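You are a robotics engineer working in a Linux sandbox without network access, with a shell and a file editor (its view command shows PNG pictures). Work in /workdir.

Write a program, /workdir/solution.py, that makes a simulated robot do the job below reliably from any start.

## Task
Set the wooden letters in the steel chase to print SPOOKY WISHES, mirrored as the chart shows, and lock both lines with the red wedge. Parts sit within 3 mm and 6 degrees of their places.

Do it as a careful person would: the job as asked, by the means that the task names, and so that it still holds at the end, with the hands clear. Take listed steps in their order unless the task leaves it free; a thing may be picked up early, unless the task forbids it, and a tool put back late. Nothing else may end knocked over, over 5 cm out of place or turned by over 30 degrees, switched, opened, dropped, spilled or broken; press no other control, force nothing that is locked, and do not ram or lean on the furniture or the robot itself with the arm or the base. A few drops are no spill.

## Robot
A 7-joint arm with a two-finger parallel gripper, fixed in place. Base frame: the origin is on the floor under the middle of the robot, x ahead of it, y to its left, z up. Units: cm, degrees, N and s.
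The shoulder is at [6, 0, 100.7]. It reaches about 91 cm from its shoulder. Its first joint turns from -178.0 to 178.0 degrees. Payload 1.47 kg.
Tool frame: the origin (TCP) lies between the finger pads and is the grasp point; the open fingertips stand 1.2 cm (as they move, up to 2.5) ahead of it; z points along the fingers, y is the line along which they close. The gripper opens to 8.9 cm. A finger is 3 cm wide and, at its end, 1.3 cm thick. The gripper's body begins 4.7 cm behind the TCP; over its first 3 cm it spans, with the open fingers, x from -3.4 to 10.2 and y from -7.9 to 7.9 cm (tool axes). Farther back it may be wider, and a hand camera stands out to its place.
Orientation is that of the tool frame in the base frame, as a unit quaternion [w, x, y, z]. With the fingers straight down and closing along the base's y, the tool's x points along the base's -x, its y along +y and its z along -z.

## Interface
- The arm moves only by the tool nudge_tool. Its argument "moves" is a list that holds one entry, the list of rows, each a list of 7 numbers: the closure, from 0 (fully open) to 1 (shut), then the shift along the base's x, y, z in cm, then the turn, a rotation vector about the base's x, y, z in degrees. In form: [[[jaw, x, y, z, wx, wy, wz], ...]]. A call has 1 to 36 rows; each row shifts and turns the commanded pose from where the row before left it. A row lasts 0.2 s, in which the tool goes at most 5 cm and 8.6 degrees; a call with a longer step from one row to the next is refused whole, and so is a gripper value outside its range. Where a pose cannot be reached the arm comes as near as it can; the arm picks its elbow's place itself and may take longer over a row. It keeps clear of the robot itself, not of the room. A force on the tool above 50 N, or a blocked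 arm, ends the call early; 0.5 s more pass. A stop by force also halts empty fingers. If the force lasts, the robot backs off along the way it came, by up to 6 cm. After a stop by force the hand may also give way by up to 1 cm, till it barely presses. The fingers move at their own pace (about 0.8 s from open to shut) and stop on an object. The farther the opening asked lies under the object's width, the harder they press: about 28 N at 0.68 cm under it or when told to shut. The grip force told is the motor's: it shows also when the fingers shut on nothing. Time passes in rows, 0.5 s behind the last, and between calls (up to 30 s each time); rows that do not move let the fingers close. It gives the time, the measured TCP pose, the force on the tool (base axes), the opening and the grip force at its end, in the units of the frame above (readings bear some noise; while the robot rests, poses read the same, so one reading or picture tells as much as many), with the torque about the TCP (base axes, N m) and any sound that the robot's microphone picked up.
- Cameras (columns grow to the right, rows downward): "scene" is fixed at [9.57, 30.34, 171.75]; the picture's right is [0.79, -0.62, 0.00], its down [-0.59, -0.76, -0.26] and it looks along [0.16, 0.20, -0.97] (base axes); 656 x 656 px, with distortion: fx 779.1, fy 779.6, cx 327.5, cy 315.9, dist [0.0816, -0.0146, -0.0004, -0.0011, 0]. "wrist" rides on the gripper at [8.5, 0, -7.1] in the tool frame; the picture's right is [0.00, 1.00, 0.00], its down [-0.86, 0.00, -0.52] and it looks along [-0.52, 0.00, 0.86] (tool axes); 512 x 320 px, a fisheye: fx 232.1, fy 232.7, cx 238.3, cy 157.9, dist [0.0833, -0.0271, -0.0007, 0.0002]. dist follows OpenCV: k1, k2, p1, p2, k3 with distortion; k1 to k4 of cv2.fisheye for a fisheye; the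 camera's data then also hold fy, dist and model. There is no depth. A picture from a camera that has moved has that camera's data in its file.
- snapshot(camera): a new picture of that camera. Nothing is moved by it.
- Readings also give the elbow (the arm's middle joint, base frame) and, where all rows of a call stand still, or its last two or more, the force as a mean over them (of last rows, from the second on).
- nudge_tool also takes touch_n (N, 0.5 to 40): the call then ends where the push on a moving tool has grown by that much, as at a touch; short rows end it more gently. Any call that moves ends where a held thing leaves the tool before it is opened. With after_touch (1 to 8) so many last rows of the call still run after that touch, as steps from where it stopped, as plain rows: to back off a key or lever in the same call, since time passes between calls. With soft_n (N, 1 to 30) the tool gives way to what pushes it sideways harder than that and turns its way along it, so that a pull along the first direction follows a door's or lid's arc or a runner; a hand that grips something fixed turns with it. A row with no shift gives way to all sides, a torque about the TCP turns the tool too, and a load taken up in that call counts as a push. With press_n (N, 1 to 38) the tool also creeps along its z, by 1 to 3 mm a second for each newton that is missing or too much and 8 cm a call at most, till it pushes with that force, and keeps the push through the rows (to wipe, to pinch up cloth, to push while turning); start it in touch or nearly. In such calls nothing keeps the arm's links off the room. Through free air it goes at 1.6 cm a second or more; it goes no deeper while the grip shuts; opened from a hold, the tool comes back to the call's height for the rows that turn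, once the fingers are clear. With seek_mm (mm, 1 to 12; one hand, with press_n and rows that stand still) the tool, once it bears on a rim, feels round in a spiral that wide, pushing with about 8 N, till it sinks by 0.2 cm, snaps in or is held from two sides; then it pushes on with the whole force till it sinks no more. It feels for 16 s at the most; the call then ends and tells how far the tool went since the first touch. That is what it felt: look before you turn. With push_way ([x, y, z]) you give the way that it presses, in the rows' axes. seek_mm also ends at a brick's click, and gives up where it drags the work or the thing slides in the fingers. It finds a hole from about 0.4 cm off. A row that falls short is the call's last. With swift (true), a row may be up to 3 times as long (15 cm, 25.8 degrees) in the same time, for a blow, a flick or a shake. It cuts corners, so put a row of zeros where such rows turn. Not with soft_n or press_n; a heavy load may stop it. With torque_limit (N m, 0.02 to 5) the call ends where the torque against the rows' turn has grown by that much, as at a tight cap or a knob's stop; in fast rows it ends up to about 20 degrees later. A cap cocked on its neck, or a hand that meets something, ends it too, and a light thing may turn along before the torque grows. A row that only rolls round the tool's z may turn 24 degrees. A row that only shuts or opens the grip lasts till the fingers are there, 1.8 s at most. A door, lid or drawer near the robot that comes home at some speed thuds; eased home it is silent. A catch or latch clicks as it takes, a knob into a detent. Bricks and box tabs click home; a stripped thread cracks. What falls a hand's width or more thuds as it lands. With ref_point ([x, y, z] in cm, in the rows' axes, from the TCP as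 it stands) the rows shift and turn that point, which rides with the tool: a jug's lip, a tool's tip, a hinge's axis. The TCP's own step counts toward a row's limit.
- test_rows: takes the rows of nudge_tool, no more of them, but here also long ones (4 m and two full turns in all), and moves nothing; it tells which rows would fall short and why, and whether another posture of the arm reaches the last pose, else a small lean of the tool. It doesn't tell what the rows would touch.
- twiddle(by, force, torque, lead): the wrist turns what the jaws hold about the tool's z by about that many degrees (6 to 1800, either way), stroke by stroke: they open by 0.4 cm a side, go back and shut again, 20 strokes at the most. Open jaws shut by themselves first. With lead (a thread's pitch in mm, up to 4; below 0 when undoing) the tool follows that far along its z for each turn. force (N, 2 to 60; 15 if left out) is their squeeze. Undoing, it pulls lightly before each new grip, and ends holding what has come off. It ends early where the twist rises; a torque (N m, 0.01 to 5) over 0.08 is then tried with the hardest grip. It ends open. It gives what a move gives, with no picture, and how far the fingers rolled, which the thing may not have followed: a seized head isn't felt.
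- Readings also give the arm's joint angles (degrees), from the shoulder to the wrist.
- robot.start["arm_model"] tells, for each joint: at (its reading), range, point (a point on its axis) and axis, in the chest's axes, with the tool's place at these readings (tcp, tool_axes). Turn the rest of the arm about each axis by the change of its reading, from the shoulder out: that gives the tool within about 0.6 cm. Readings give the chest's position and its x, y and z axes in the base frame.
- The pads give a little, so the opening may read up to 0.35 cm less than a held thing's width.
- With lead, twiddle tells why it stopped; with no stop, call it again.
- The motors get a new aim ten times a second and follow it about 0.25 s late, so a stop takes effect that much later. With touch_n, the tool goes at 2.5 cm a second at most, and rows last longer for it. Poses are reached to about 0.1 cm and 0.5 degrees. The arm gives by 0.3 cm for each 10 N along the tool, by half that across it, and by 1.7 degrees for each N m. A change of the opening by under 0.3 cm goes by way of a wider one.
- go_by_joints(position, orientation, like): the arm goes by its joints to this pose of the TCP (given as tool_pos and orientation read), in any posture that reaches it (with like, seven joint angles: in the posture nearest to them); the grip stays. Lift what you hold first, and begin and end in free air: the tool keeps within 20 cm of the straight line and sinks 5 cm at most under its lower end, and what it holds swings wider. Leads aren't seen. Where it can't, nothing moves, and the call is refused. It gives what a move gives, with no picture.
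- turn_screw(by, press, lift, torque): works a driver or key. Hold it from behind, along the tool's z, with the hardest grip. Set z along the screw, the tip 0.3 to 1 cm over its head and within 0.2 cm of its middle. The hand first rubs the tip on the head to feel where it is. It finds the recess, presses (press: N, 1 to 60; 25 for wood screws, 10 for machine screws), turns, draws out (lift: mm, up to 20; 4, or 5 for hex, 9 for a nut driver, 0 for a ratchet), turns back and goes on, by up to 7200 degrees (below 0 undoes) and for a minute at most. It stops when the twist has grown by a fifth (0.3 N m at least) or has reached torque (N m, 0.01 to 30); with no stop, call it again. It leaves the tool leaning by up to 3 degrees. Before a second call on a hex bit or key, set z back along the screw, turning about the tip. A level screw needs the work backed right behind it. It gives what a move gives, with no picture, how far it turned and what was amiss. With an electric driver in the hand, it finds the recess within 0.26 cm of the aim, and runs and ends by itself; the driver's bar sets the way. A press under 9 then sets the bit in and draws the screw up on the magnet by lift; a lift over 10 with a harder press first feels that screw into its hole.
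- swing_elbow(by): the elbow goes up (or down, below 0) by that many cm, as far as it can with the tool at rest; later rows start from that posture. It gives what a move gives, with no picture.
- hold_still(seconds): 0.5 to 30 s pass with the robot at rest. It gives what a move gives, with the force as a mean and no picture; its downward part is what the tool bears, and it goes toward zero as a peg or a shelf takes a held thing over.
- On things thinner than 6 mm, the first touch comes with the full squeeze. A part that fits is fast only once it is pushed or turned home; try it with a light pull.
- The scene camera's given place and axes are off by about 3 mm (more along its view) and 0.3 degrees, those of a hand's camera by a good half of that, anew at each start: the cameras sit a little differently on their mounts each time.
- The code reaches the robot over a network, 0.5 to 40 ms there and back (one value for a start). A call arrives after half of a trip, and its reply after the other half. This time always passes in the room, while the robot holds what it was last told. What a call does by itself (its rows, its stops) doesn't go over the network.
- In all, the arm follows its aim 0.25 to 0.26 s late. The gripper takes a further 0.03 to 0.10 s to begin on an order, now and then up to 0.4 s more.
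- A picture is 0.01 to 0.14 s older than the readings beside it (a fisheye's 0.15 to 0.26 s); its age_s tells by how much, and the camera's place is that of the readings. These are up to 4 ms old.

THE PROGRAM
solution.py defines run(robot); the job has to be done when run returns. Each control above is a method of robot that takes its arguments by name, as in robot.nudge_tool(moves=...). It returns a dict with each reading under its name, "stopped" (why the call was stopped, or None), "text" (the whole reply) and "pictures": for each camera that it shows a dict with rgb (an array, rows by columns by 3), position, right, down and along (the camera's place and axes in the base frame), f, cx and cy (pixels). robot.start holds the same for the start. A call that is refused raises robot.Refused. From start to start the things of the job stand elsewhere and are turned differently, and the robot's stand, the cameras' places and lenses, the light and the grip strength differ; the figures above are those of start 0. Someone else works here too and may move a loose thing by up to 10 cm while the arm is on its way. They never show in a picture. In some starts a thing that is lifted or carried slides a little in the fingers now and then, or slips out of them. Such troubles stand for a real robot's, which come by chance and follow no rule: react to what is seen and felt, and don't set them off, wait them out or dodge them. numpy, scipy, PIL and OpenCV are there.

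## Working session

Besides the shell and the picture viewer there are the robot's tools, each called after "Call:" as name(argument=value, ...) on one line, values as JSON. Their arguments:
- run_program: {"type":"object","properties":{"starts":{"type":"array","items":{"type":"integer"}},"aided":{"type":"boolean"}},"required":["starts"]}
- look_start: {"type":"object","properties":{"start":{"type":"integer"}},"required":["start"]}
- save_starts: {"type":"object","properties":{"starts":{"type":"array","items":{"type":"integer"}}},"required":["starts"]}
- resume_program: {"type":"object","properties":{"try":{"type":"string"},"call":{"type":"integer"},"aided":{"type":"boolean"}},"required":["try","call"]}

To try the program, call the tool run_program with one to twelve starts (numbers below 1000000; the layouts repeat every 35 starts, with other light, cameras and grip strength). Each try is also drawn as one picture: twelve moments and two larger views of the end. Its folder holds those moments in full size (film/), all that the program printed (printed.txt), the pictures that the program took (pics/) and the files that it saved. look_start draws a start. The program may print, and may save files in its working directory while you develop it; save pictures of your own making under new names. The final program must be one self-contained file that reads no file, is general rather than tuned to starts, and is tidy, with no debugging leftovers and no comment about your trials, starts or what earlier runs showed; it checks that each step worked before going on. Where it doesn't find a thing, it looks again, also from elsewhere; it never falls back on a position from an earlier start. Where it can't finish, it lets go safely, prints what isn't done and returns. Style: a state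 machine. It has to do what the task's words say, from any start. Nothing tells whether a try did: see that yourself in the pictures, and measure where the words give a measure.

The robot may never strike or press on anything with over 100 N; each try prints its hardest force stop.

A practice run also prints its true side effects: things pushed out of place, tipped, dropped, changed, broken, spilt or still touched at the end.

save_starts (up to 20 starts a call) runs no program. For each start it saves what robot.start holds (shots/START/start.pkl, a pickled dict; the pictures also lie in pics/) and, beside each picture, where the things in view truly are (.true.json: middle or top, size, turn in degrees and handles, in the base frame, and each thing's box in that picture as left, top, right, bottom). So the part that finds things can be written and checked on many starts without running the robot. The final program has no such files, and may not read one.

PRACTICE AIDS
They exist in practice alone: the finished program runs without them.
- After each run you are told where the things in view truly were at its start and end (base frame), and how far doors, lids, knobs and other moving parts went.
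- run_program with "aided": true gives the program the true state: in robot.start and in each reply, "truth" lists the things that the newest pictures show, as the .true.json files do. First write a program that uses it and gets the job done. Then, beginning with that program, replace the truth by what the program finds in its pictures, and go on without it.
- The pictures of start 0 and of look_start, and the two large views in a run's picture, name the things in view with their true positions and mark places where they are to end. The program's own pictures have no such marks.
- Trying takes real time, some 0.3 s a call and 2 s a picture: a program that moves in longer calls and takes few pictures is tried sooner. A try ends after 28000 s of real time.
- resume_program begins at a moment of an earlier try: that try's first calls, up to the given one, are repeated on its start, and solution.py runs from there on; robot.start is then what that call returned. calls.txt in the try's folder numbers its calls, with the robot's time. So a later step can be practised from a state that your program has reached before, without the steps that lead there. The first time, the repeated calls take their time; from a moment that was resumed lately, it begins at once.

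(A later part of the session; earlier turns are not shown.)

View /workdir/v/sc6.png

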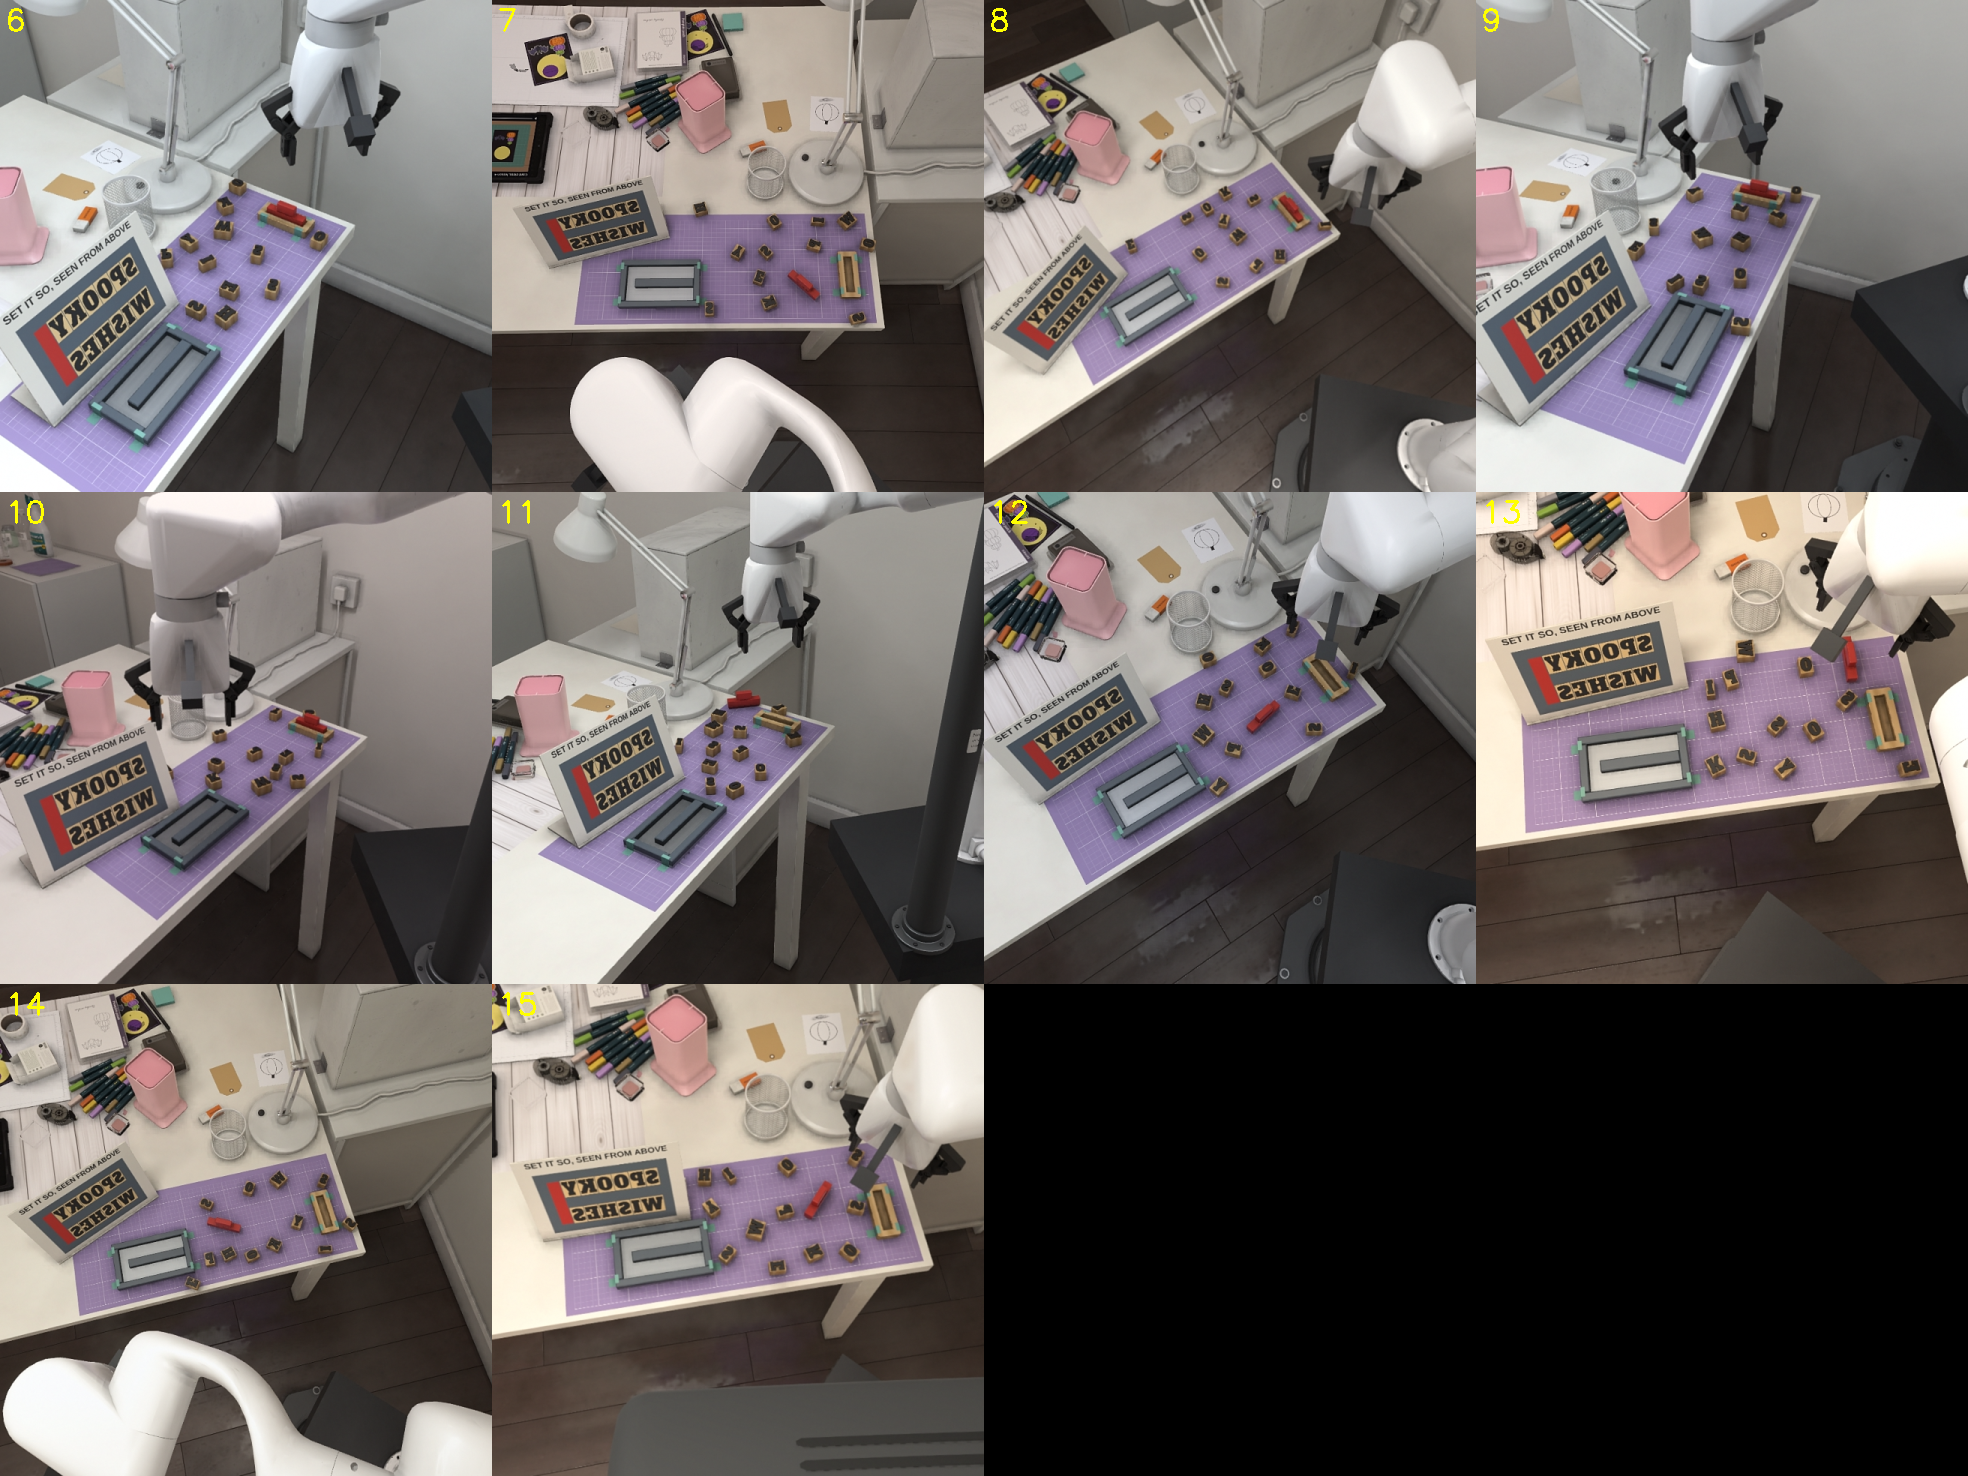

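View /workdir/v/sc16.png

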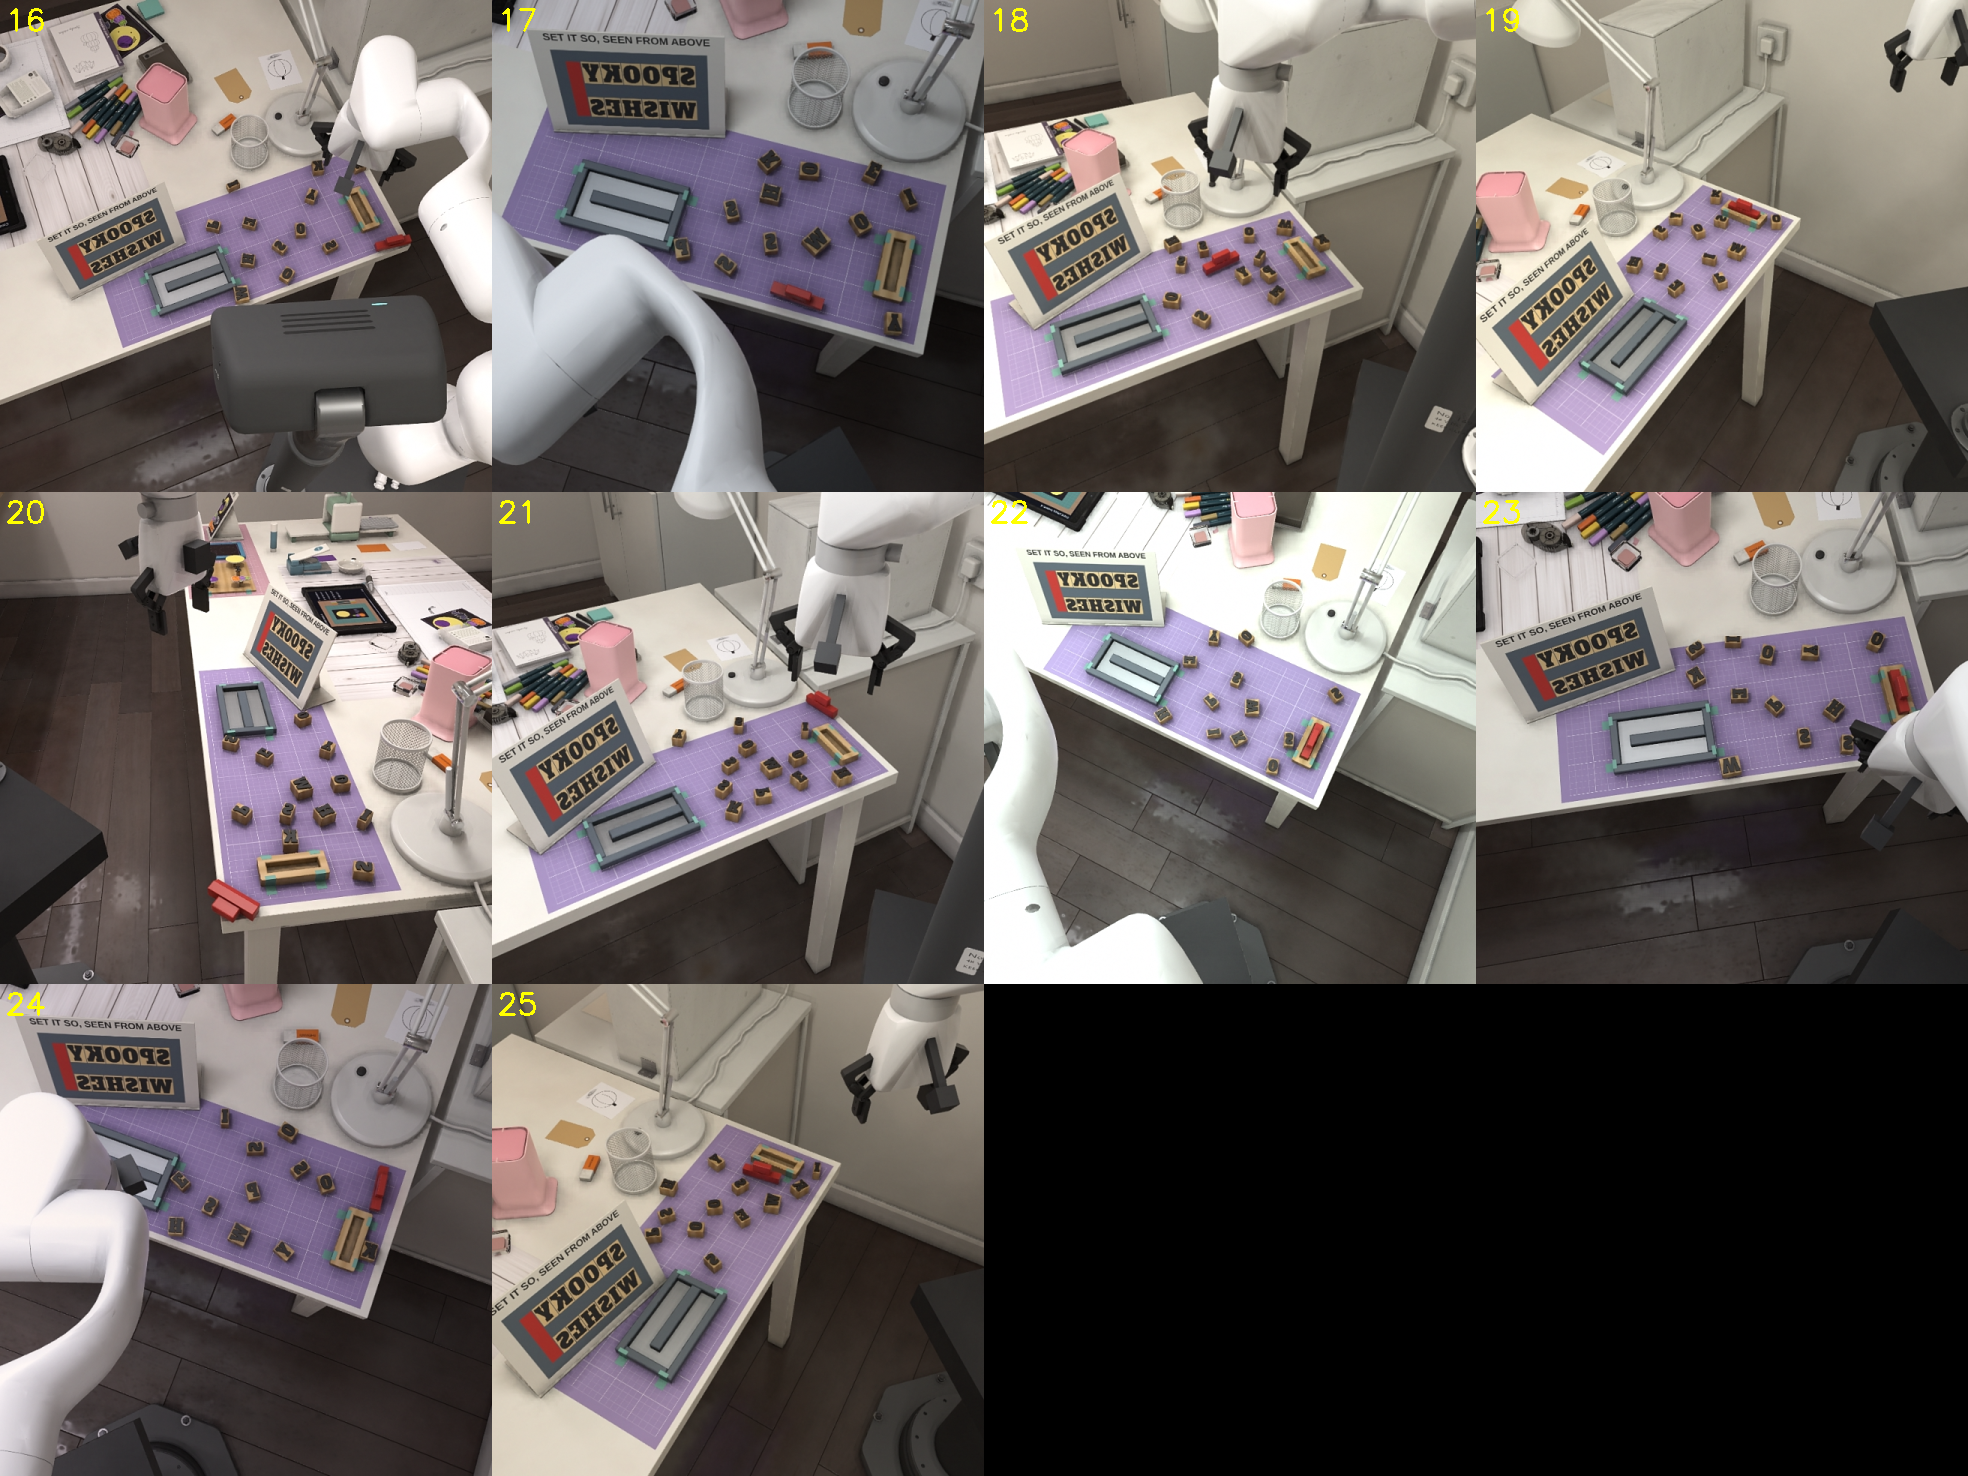

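View /workdir/v/sc26.png

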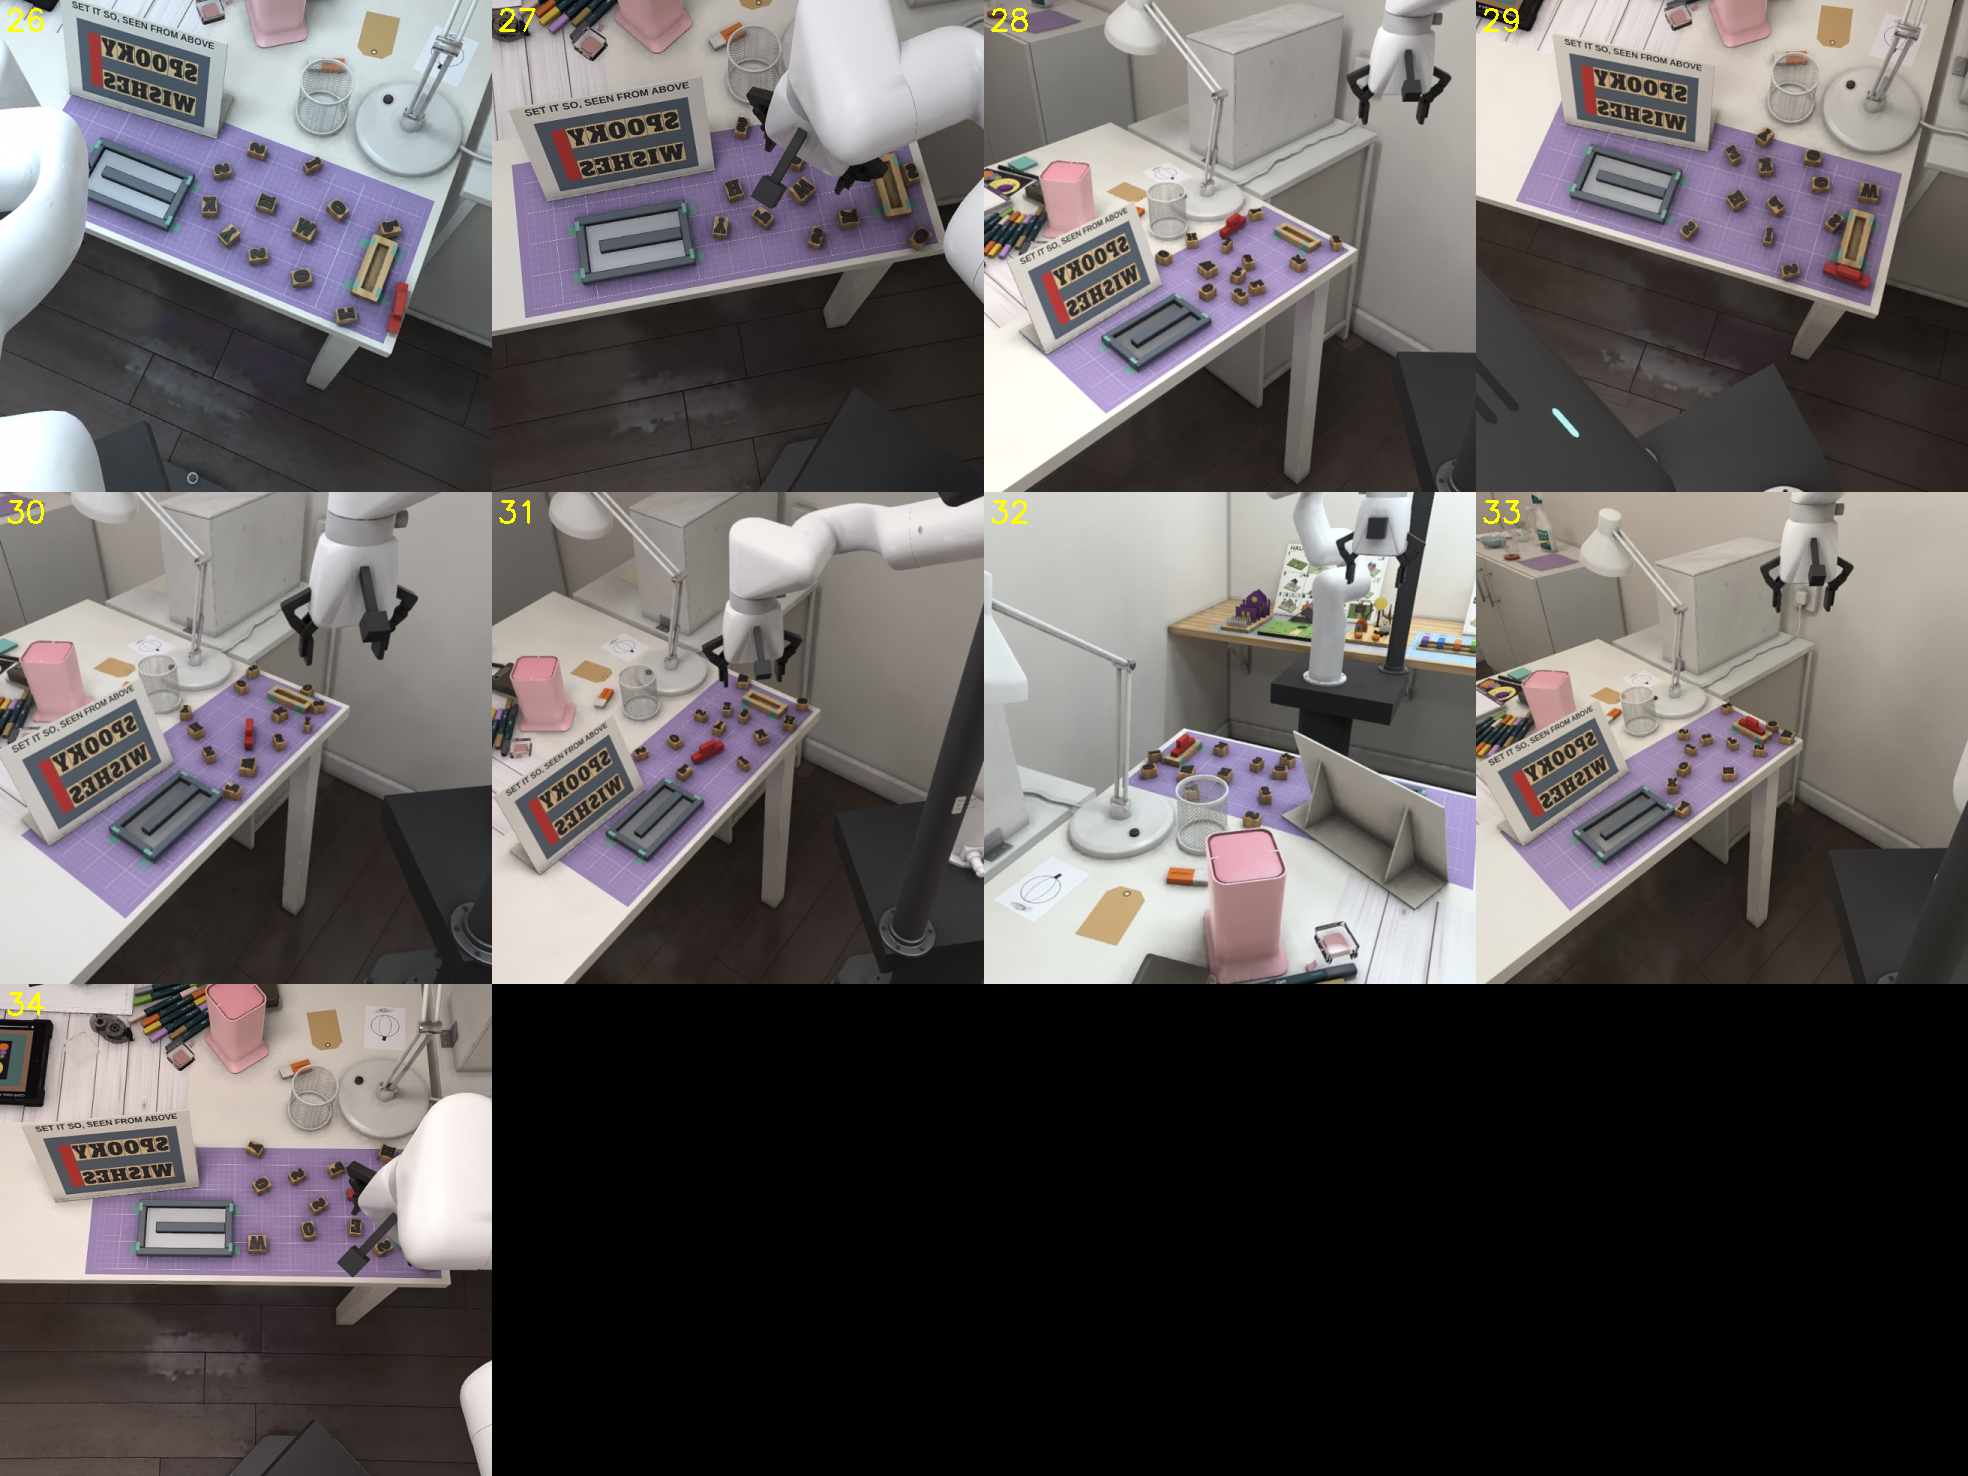

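```bash
cd /workdir && python3 -c "
import numpy as np
import pickle, json
for s in range(35):
    st=pickle.load(open(f'shots/{s}/start.pkl','rb'))
    t=json.load(open(f'shots/{s}/pics/000_scene.true.json'))['things']
    o=[x for x in t if not ('letter' in x['name'] or 'wedge' in x['name'])]
    t=[x for x in t if ('letter' in x['name'] or 'wedge' in x['name'])]
    P=np.array([x['centre'] for x in t])
    w=[x for x in t if 'wedge' in x['name']]
    r=np.hypot(P[:,0]-6,P[:,1])
    print(s,st['tool_pos'],len(t),P.mean(0).round(1),r.min().round(),r.max().round(),[(x['centre'],x['yaw'],x.get('tilt')) for x in w], set(x.get('tilt') for x in t), set(x['centre'][2] for x in t), st['joint angles'], [(x['name'],x.get('centre'),x.get('size')) for x in o])
"
```

```text
0 [39.31, 24.46, 109.78] 13 [34.6 53.9 76.3] 50.0 75.0 [([44.2, 48.1, 77.0], 93.0, 0)] {0} {76.2, 77.0} [43.1, -12.5, -5.9, 108.6, -1.3, 83.9, -142.5] []
1 [53.46, -2.08, 99.82] 13 [51.7 45.  76.3] 52.0 75.0 [([57.4, 40.9, 77.0], -50.0, 0)] {0} {76.2, 77.0} [72.0, 55.9, -105.8, 107.6, 52.9, 92.6, 138.6] []
2 [19.89, 35.17, 102.56] 13 [47.4 47.5 76.3] 54.0 77.0 [([55.5, 36.4, 77.4], -45.0, 0)] {0} {76.2, 77.4} [69.5, -19.3, -0.9, 126.7, -0.3, 72.6, -111.2] []
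3 [37.59, 36.6, 109.25] 13 [58.5 20.2 76.3] 44.0 67.0 [([65.5, 3.5, 77.0], 133.0, 0)] {0} {76.2, 77.0} [49.1, 1.4, 0.0, 94.8, 0.0, 83.9, -130.9] [('type chart', [68.4, 51.6, 83.1], [26.0, 8.6, 16.3])]
4 [39.19, 1.24, 108.89] 13 [43.6 49.6 76.3] 53.0 77.0 [([41.2, 39.4, 77.0], -106.0, 0)] {0} {76.2, 77.0} [56.3, -38.8, -36.9, 122.4, -22.0, 90.3, -154.1] []
5 [36.04, 37.07, 105.9] 13 [34.  46.4 76.3] 42.0 71.0 [([35.1, 42.2, 77.0], -146.0, 0)] {0} {76.2, 77.0} [48.6, -0.5, 2.4, 102.3, 0.0, 78.2, -129.0] [('pen pot', [44.9, 64.0, 79.9], [8.0, 8.0, 9.8]), ('desk lamp', [63.9, 63.2, 97.8], [17.0, 37.4, 45.6]), ('desk lamp switch', [55.5, 61.4, 77.2], None)]
6 [36.86, 37.67, 104.13] 13 [48.9 47.5 76.3] 53.0 74.0 [([55.5, 36.4, 77.4], -45.0, 0)] {0} {76.2, 77.4} [48.3, 1.4, 2.3, 103.1, -0.1, 75.6, -129.3] [('type chart', [34.4, 70.5, 83.1], [26.0, 8.6, 16.3]), ('pen pot', [59.0, 64.0, 79.9], [8.0, 8.0, 9.8])]
7 [-1.73, 38.99, 106.85] 13 [34.9 48.2 76.3] 42.0 73.0 [([32.9, 41.5, 77.0], -179.0, 0)] {0} {76.2, 77.0} [100.5, -15.8, 0.7, 116.7, 0.2, 79.1, -78.9] []
8 [40.43, 24.23, 104.2] 13 [43.7 45.  76.3] 48.0 73.0 [([52.0, 32.9, 77.4], -45.0, 0)] {0} {76.2, 77.4} [42.5, -11.2, -6.7, 116.4, -1.4, 74.8, -143.8] []
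9 [24.45, 42.58, 99.8] 13 [35.3 38.  76.3] 40.0 62.0 [([44.9, 25.8, 77.4], -45.0, 0)] {0} {76.2, 77.4} [65.7, -2.2, 0.9, 114.5, 0.0, 67.8, -113.5] [('type chart', [21.7, 67.6, 83.1], [26.0, 8.6, 16.3]), ('pen pot', [48.4, 53.4, 79.9], [8.0, 8.0, 9.8]), ('swing lid', [49.1, 73.9, 88.7], None)]
10 [14.26, 48.17, 100.88] 13 [39.7 34.5 76.3] 37.0 62.0 [([48.4, 22.3, 77.4], -45.0, 0)] {0} {76.2, 77.4} [80.2, 2.6, 0.1, 107.0, 0.0, 70.4, -99.7] [('type chart', [20.4, 64.6, 83.1], [26.0, 8.6, 16.3]), ('pen pot', [52.0, 49.9, 79.9], [8.0, 8.0, 9.8])]
11 [33.45, 28.65, 102.52] 13 [41.7 33.5 76.3] 40.0 59.0 [([58.0, 27.4, 77.0], -2.0, 0)] {0} {76.2, 77.0} [44.3, -15.7, 1.7, 123.6, 0.5, 72.1, -134.2] [('pen pot', [52.0, 49.9, 79.9], [8.0, 8.0, 9.8]), ('type chart', [29.4, 58.0, 83.1], [26.0, 8.6, 16.3]), ('desk lamp', [71.0, 49.1, 97.8], [17.0, 37.4, 45.6])]
12 [42.37, 32.37, 100.94] 13 [41.1 41.3 76.3] 43.0 66.0 [([37.1, 39.4, 77.0], -123.0, 0)] {0} {76.2, 77.0} [39.4, 2.1, 2.4, 107.7, -0.1, 70.2, -138.2] [('pen pot', [52.0, 56.9, 79.9], [8.0, 8.0, 9.8]), ('desk lamp', [71.0, 56.2, 97.8], [17.0, 37.4, 45.6]), ('desk lamp switch', [62.6, 54.4, 77.2], None)]
13 [43.3, 30.41, 106.12] 13 [39.4 35.8 76.3] 40.0 61.0 [([53.5, 32.3, 77.0], -48.0, 0)] {0} {76.2, 77.0} [38.8, 0.2, 0.4, 101.2, 0.0, 78.6, -140.8] [('pen pot', [52.0, 49.9, 79.9], [8.0, 8.0, 9.8]), ('desk lamp', [71.0, 49.1, 97.8], [17.0, 37.4, 45.6]), ('desk lamp switch', [62.6, 47.3, 77.2], None)]
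14 [-5.71, 49.49, 103.29] 13 [34.3 49.8 76.3] 47.0 69.0 [([30.3, 57.5, 77.0], 17.0, 0)] {0} {76.2, 77.0} [103.1, 5.7, 0.1, 99.1, 0.0, 75.2, -76.7] []
15 [35.71, 31.5, 101.25] 13 [30.8 43.6 76.3] 39.0 63.0 [([36.3, 39.6, 77.0], 94.0, 0)] {0} {76.2, 77.0} [45.4, -8.6, 1.3, 118.6, 0.2, 70.0, -133.3] [('pen pot', [44.9, 56.9, 79.9], [8.0, 8.0, 9.8]), ('desk lamp', [63.9, 56.2, 97.8], [17.0, 37.4, 45.6]), ('desk lamp switch', [55.5, 54.4, 77.2], None)]
16 [38.84, 25.03, 107.25] 13 [38.3 34.7 76.3] 38.0 62.0 [([43.3, 13.6, 77.0], 38.0, 0)] {0} {76.2, 77.0} [44.1, -12.8, -6.0, 113.0, -1.4, 79.7, -141.5] [('pen pot', [52.0, 49.9, 79.9], [8.0, 8.0, 9.8]), ('desk lamp', [71.0, 49.1, 97.8], [17.0, 37.4, 45.6]), ('desk lamp switch', [62.6, 47.3, 77.2], None)]
17 [-6.34, 42.54, 103.09] 13 [25.7 47.9 76.3] 38.0 62.0 [([20.0, 39.2, 77.0], 40.0, 0)] {0} {76.2, 77.0} [105.4, -7.0, 0.7, 114.1, 0.1, 72.9, -73.9] []
18 [20.16, 43.73, 102.66] 13 [27.6 48.1 76.3] 42.0 66.0 [([26.7, 50.8, 77.0], -127.0, 0)] {0} {76.2, 77.0} [68.8, -3.6, 3.2, 111.1, 0.2, 72.6, -108.0] [('pen pot', [37.8, 64.0, 79.9], [8.0, 8.0, 9.8]), ('type chart', [15.3, 74.0, 83.1], [26.0, 8.6, 16.3]), ('desk lamp', [56.9, 63.2, 97.8], [17.0, 37.4, 45.6])]
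19 [37.88, 9.99, 107.13] 13 [38.  50.5 76.3] 48.0 71.0 [([44.9, 39.9, 77.4], -45.0, 0)] {0} {76.2, 77.4} [65.6, -36.5, -34.6, 125.3, -19.8, 86.3, -142.0] []
20 [13.89, 45.57, 101.81] 13 [37.8 45.1 76.2] 42.0 67.0 [([41.3, 23.0, 75.8], 81.0, 90)] {0, 90} {75.8, 76.2} [76.7, -3.0, 3.5, 112.1, 0.2, 70.9, -99.9] [('type chart', [15.0, 76.0, 83.1], [26.0, 8.6, 16.3]), ('pen pot', [48.4, 60.5, 79.9], [8.0, 8.0, 9.8])]
21 [22.99, 32.47, 106.58] 13 [36.6 44.2 76.3] 43.0 69.0 [([55.2, 37.4, 77.0], -32.0, 0)] {0} {76.2, 77.0} [63.0, -21.8, -0.5, 122.2, -0.2, 79.6, -117.4] []
22 [-2.8, 50.01, 109.48] 13 [31.4 55.5 76.3] 49.0 76.0 [([41.4, 43.5, 77.4], -45.0, 0)] {0} {76.2, 77.4} [98.3, 6.2, 1.6, 88.5, -0.2, 85.3, -80.0] []
23 [23.58, 33.23, 98.94] 13 [34.4 55.4 76.3] 49.0 76.0 [([44.9, 39.9, 77.4], -45.0, 0)] {0} {76.2, 77.4} [59.8, -18.9, 2.2, 132.4, 0.7, 66.5, -118.4] []
24 [27.69, 45.69, 99.65] 13 [50.2 45.8 76.3] 54.0 74.0 [([66.8, 38.5, 77.0], -39.0, 0)] {0} {76.2, 77.0} [63.8, 5.8, 0.8, 105.2, -0.1, 69.0, -115.4] [('type chart', [36.0, 73.3, 83.1], [26.0, 8.6, 16.3]), ('pen pot', [62.6, 60.5, 79.9], [8.0, 8.0, 9.8])]
25 [29.21, 27.3, 104.16] 13 [40.6 48.4 76.3] 48.0 71.0 [([45.6, 40.5, 77.0], -38.0, 0)] {0} {76.2, 77.0} [48.7, -23.4, 0.9, 127.5, 0.4, 75.9, -130.6] []
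26 [17.47, 44.12, 100.65] 13 [46.9 40.  76.3] 49.0 68.0 [([55.8, 22.6, 77.0], -38.0, 0)] {0} {76.2, 77.0} [72.2, -4.0, 3.2, 114.8, 0.2, 69.2, -104.7] [('type chart', [34.4, 70.7, 83.1], [26.0, 8.6, 16.3])]
27 [30.98, 41.52, 99.4] 13 [38.9 42.9 76.3] 42.0 67.0 [([48.2, 39.8, 77.0], 81.0, 0)] {0} {76.2, 77.0} [54.8, 1.8, 4.1, 110.4, -0.1, 67.8, -121.0] [('pen pot', [48.4, 60.5, 79.9], [8.0, 8.0, 9.8]), ('type chart', [25.8, 68.7, 83.1], [26.0, 8.6, 16.3]), ('desk lamp', [67.5, 59.7, 97.8], [17.0, 37.4, 45.6])]
28 [40.44, 22.35, 107.16] 13 [40.1 48.8 76.3] 49.0 72.0 [([51.3, 50.0, 77.0], -128.0, 0)] {0} {76.2, 77.0} [52.7, -13.9, -17.3, 113.5, -4.1, 79.7, -143.4] []
29 [47.28, 12.62, 106.02] 13 [30.8 44.  76.3] 38.0 63.0 [([33.2, 28.2, 77.0], 41.0, 0)] {0} {76.2, 77.0} [95.6, -27.9, -63.4, 110.8, -24.9, 83.3, -141.7] []
30 [14.12, 33.26, 106.0] 13 [37.3 41.7 76.3] 43.0 67.0 [([33.8, 43.4, 77.0], -100.0, 0)] {0} {76.2, 77.0} [77.1, -26.3, -0.6, 126.8, -0.3, 79.5, -103.4] []
31 [28.24, 36.37, 100.74] 13 [40.9 39.1 76.3] 43.0 65.0 [([34.6, 44.1, 77.0], -152.0, 0)] {0} {76.2, 77.0} [58.0, -9.7, 0.5, 120.7, 0.1, 69.0, -121.5] [('pen pot', [52.0, 56.9, 79.9], [8.0, 8.0, 9.8]), ('type chart', [22.2, 70.1, 83.1], [26.0, 8.6, 16.3])]
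32 [34.34, 15.76, 108.49] 13 [68.7 -1.1 76.3] 54.0 75.0 [([65.0, -13.5, 77.4], -90.0, 0)] {0} {76.2, 77.4} [63.2, -33.8, -24.4, 124.9, -13.3, 86.5, -136.7] []
33 [47.49, 24.37, 109.32] 13 [44.5 40.2 76.3] 49.0 68.0 [([52.0, 32.9, 77.4], -45.0, 0)] {0} {76.2, 77.4} [26.8, 0.8, 3.7, 95.3, -0.1, 83.9, -149.5] []
34 [37.98, 33.23, 101.08] 13 [45.4 44.4 76.3] 50.0 72.0 [([50.6, 41.5, 77.0], 52.0, 0)] {0} {76.2, 77.0} [44.8, -3.2, 1.2, 113.3, 0.1, 69.9, -133.9] [('pen pot', [55.5, 60.5, 79.9], [8.0, 8.0, 9.8]), ('desk lamp', [74.6, 59.7, 97.8], [17.0, 37.4, 45.6]), ('desk lamp switch', [66.2, 57.9, 77.2], None)]
```

```bash
cd /workdir && cat > lib0.py <<'E'
import numpy as np, cv2, pickle, time
from scipy.spatial.transform import Rotation as Rot
def q2R(q): return Rot.from_quat([q[1],q[2],q[3],q[0]]).as_matrix()
def R2q(R):
    q=Rot.from_matrix(R).as_quat(); return [q[3],q[0],q[1],q[2]]
def down(yaw,pitch=0,roll=0):
    return (Rot.from_euler('z',yaw,degrees=True)*Rot.from_quat([0,1,0,0])*Rot.from_euler('y',pitch,degrees=True)*Rot.from_euler('x',roll,degrees=True)).as_matrix()
class A:
    def __init__(s,robot):
        s.r=robot; s.last=robot.start; s.p=np.array(robot.start['tool_pos'],float); s.R=q2R(robot.start['orientation']); s.jaw=0.; s.n=0; s.log=[]
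    def rows(s,p,R,step=4.,ang=8.):
        d=np.array(p,float)-s.p; w=Rot.from_matrix(R@s.R.T).as_rotvec(degrees=True)
        n=int(max(1,np.ceil(np.linalg.norm(d)/step),np.ceil(np.linalg.norm(w)/ang)))
        return [[s.jaw,*(d/n),*(w/n)] for _ in range(n)]
    def go(s,p,R=None,step=4.,still=0,**k):
        R=s.R if R is None else R
        rows=s.rows(p,R,step)+[[s.jaw,0,0,0,0,0,0]]*still
        t=time.time()
        for i in range(0,len(rows),36):
            s.last=s.r.nudge_tool(moves=[[[float(x) for x in r] for r in rows[i:i+36]]],**k)
        s.p=np.array(p,float); s.R=R
        l=s.last
        print('go',np.round(p,2),'->',l['tool_pos'],l['orientation'],l['ft_force'],l['opening'],l['grasp_force'],l['stopped'],l['joint angles'],l['time'],list(l.get('pictures',{})))
        if l['stopped']: s.p=np.array(l['tool_pos']); s.R=q2R(l['orientation'])
        return l
    def snap(s,name,cam='wrist'):
        l=s.r.snapshot(camera=cam)
        pic=dict(l['pictures'][cam]); pic['tool_pos']=l.get('tool_pos',s.last['tool_pos']); pic['orientation']=l.get('orientation',s.last['orientation']); pic['truth']=l.get('truth'); pic['opening']=l.get('opening')
        pickle.dump(pic,open(name+'.pkl','wb'))
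        return l
E
cat lib0.py > solution.py; cat >> solution.py <<'E'
def run(robot):
    for k,v in robot.start.items():
        if k!='pictures': print(k,v)
    print([x for x in dir(robot)])
    a=A(robot)
    a.go([30,40,105],down(45))
    print(a.last['text'])
    l=a.snap('a0'); print(l['text'], list(l))
    # chase near (15,66)
    a.go([16,66,95],down(45),still=1); a.snap('c1')
    a.go([14.5,64.5,84],down(45),still=1); a.snap('c2')
    a.go([12,62,84],down(45),still=1); a.snap('c3')
    a.go([15,64,95],down(45))
    a.go([32,55,90],down(45),still=1); a.snap('b1')
    a.go([30,49.5,81],down(74),still=1); a.snap('b2')
    a.go([44.2,48.1,84],down(93),still=1); a.snap('w1')
    a.go([44.2,48.1,84],down(3),still=1); a.snap('w2')
    a.go([40,48.1,82],down(3),still=1); a.snap('w3'); a.snap('s1','scene')
E
python3 -c "
import pickle,numpy as np,cv2
st=pickle.load(open('shots/0/start.pkl','rb')); c=st['pictures']['scene']
for u in [(194,266),(140,232),(250,245),(135,287),(243,299),(500,290)]:
    n=cv2.undistortPoints(np.array([[u]],float),np.array([[c['f'],0,c['cx']],[0,c['fy'],c['cy']],[0,0,1]]),c['dist'])[0,0]
    d=n[0]*c['right']+n[1]*c['down']+c['along']; print(c['position']+d*(76.2-c['position'][2])/d[2])
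"
```

```text
[15.99710397 66.46317977 76.2       ]
[13.20405696 74.52931881 76.2       ]
[23.38720695 64.34519218 76.2       ]
[ 8.45239257 68.75970877 76.2       ]
[18.3261448  59.02806175 76.2       ]
[44.90954425 39.74649375 76.2       ]
```

```bash
cd /workdir && cat lib0.py > solution.py; cat >> solution.py <<'E'
def run(robot):
    for k,v in robot.start.items():
        if k not in('pictures','truth'): print(k,v)
    print([x for x in dir(robot)])
    a=A(robot)
    a.go([30,40,105],down(45))
    print(a.last['text'])
    l=a.snap('a0'); print(l['text'], list(l))
    a.go([16,66,95],down(45),still=1); a.snap('c1')
    a.go([16,66,84],down(45),still=1); a.snap('c2')
    a.go([14,64,80],down(45),still=1); a.snap('c3')
    a.go([14,64,95],down(45))
    a.jaw=0.6
    a.go([14,64,95],down(-45))
    a.go([15,65.5,84],down(-45),still=1); a.snap('c4')
    a.go([15,65.5,80],down(-45),still=1); a.snap('c5')
    a.go([15,64,95],down(-45))
    a.jaw=0
    a.go([32,55,90],down(45),still=1); a.snap('b1')
    a.go([30,49.5,81],down(74),still=1); a.snap('b2')
    a.go([44.2,48.1,84],down(93),still=1); a.snap('w1')
    a.go([44.2,48.1,84],down(3),still=1); a.snap('w2')
    a.go([40,48.1,82],down(3),still=1); a.snap('w3'); a.snap('s1','scene')
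E
```

```text
(no output)
```

Call:
run_program(starts=[0], aided=true)

```text
start 0: the program ran to its end; ended at 27 s after 26 calls; force stops 0; side effects: none; picture: runs/004_start0/film.png
truly, at the start (base frame, cm): letter s block middle [32.0, 42.9, 76.2], turned 135.0 degrees; letter p block middle [39.2, 52.6, 76.2], turned 106.0 degrees; letter o block middle [37.9, 64.2, 76.2], turned -40.0 degrees; letter o block middle [37.2, 40.9, 76.2], turned -156.0 degrees; letter k block middle [36.4, 56.6, 76.2], turned 55.0 degrees; letter y block middle [21.0, 52.9, 76.2], turned 39.0 degrees; letter w block middle [53.0, 49.0, 76.2], turned 176.0 degrees; letter i block middle [35.3, 68.5, 76.2], turned 122.0 degrees; letter s block middle [22.5, 58.1, 76.2], turned 51.0 degrees; letter h block middle [28.0, 56.5, 76.2], turned 158.0 degrees; letter e block middle [32.7, 61.2, 76.2], turned 66.0 degrees; letter s block middle [30.0, 49.5, 76.2], turned 74.0 degrees; locking wedge middle [44.2, 48.1, 77.0], turned 93.0 degrees
truly, at the end (base frame, cm): letter s block middle [32.0, 42.9, 76.2], turned 135.0 degrees; letter p block middle [39.2, 52.6, 76.2], turned 106.0 degrees; letter o block middle [37.9, 64.2, 76.2], turned -40.0 degrees; letter o block middle [37.2, 40.9, 76.2], turned -156.0 degrees; letter k block middle [36.4, 56.6, 76.2], turned 55.0 degrees; letter y block middle [21.0, 52.9, 76.2], turned 39.0 degrees; letter w block middle [53.0, 49.0, 76.2], turned 176.0 degrees; letter i block middle [35.3, 68.5, 76.2], turned 122.0 degrees; letter s block middle [22.5, 58.1, 76.2], turned 51.0 degrees; letter h block middle [28.0, 56.5, 76.2], turned 158.0 degrees; letter e block middle [32.7, 61.2, 76.2], turned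 66.0 degrees; letter s block middle [30.0, 49.5, 76.2], turned 74.0 degrees; locking wedge middle [44.2, 48.1, 77.0], turned 93.0 degrees; pen pot middle [48.4, 67.5, 79.9], turned 135.0 degrees; desk lamp switch middle [59.1, 65.0, 77.2], slid to -0.0 (shut 0.0, open 0.2); desk lamp middle [67.5, 66.8, 97.8], turned 135.0 degrees
truly, parts that move: desk lamp switch slides from 0 (shut) to 2 (open) mm: -0 at the start, -0 to -0 on the way, -0 at the end
, 0.3, 76.7, -166.1] 2.2 []
time: 2.2
tool_pos: [29.89, 40.07, 105.06]
orientation: [-0.001, -0.384, 0.923, -0.001]
ft_force: [0.1, 0.1, 0.5]
wrist_torque: [0.0, 0.03, 0.0]
opening: 8.9
grasp_force: 0.1
joint angles: [54.5, -2.5, 4.6, 106.1, 0.3, 76.7, -166.1]
elbow: [7.72, 3.36, 130.17]
joints allow a turn about the tool's z of: [340.0, -10.0]
chest position: [0.11, 0.0, 100.63]
chest axes: [[1.0, 0.0, 0.0], [0.0, 1.0, 0.0], [0.0, 0.0, 1.0]]
taken ['stopped', 'text', 'taken', 'truth', 'pictures']
go [16 66 95] -> [16.02, 66.0, 95.21] [-0.001, -0.382, 0.924, 0.001] [0.1, 0.3, 0.0] 8.9 0.1 None [75.3, 44.2, 11.5, 56.4, -8.1, 80.0, -140.0] 4.8 []
go [16 66 84] -> [15.96, 65.98, 84.26] [0.0, -0.382, 0.924, 0.001] [0.3, 0.0, 0.2] 8.9 0.0 None [73.8, 47.4, 12.1, 69.0, -9.8, 64.4, -138.6] 6.4 []
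go [14 64 80] -> [13.85, 64.09, 80.05] [0.0, -0.382, 0.924, 0.001] [0.7, 0.4, 0.2] 8.9 0.1 None [75.4, 45.1, 10.3, 80.0, -8.9, 55.6, -137.2] 7.6 []
go [14 64 95] -> [14.01, 64.05, 94.98] [-0.001, -0.382, 0.924, 0.001] [0.4, -1.1, -0.7] 8.9 0.0 None [74.4, 37.7, 13.3, 67.6, -8.3, 75.5, -137.8] 9.1 []
go [14 64 95] -> [13.92, 64.01, 94.99] [-0.002, 0.384, 0.923, 0.001] [-0.8, -0.5, 0.2] 3.56 0.1 None [84.2, 36.8, -2.1, 68.2, 1.4, 74.9, -52.6] 12.1 []
go [15.  65.5 84. ] -> [15.01, 65.53, 84.02] [-0.001, 0.382, 0.924, 0.001] [1.0, 1.0, -0.2] 3.56 0.0 None [84.5, 45.4, -3.3, 71.9, 2.8, 62.7, -54.1] 13.4 []
go [15.  65.5 80. ] -> [15.03, 65.48, 80.24] [-0.001, 0.382, 0.924, 0.001] [-0.6, -0.4, -0.6] 3.56 0.1 None [84.1, 48.1, -2.8, 74.0, 2.5, 57.8, -54.1] 14.6 []
go [15 64 95] -> [14.93, 64.18, 95.0] [-0.002, 0.382, 0.924, 0.002] [0.4, 0.2, 0.0] 3.56 0.1 None [82.9, 37.3, -1.4, 67.4, 0.9, 75.2, -53.4] 16.1 []
go [32 55 90] -> [31.9, 55.02, 90.04] [0.0, -0.386, 0.923, 0.002] [-0.1, 0.6, -0.2] 8.86 0.1 None [58.2, 30.1, 8.4, 87.4, -4.7, 62.8, -157.6] 19.3 []
go [30.  49.5 81. ] -> [29.86, 49.53, 81.1] [-0.001, -0.601, 0.799, 0.001] [0.8, 0.4, -0.4] 8.86 0.1 None [35.2, 30.7, 32.1, 108.0, -21.5, 47.5, -175.4] 20.9 []
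go [44.2 48.1 84. ] -> [40.79, 48.56, 83.27] [0.0, -0.694, 0.72, 0.0] [-0.2, -0.3, -0.1] 8.86 0.2 None [3.0, 87.3, 98.0, 89.1, -87.4, 98.1, -175.4] 22.7 []
go [44.2 48.1 84. ] -> [40.88, 48.19, 83.28] [0.001, 0.017, 1.0, -0.002] [-0.4, 0.3, -0.6] 8.86 0.0 None [2.5, 85.3, 96.1, 89.4, -85.4, 96.3, -85.7] 25.9 []
go [40.  48.1 82. ] -> [36.76, 48.44, 81.19] [0.001, 0.019, 1.0, -0.001] [0.1, -0.1, -0.5] 8.86 0.0 None [1.5, 87.2, 95.1, 96.6, -86.7, 94.8, -79.6] 27.1 []
```

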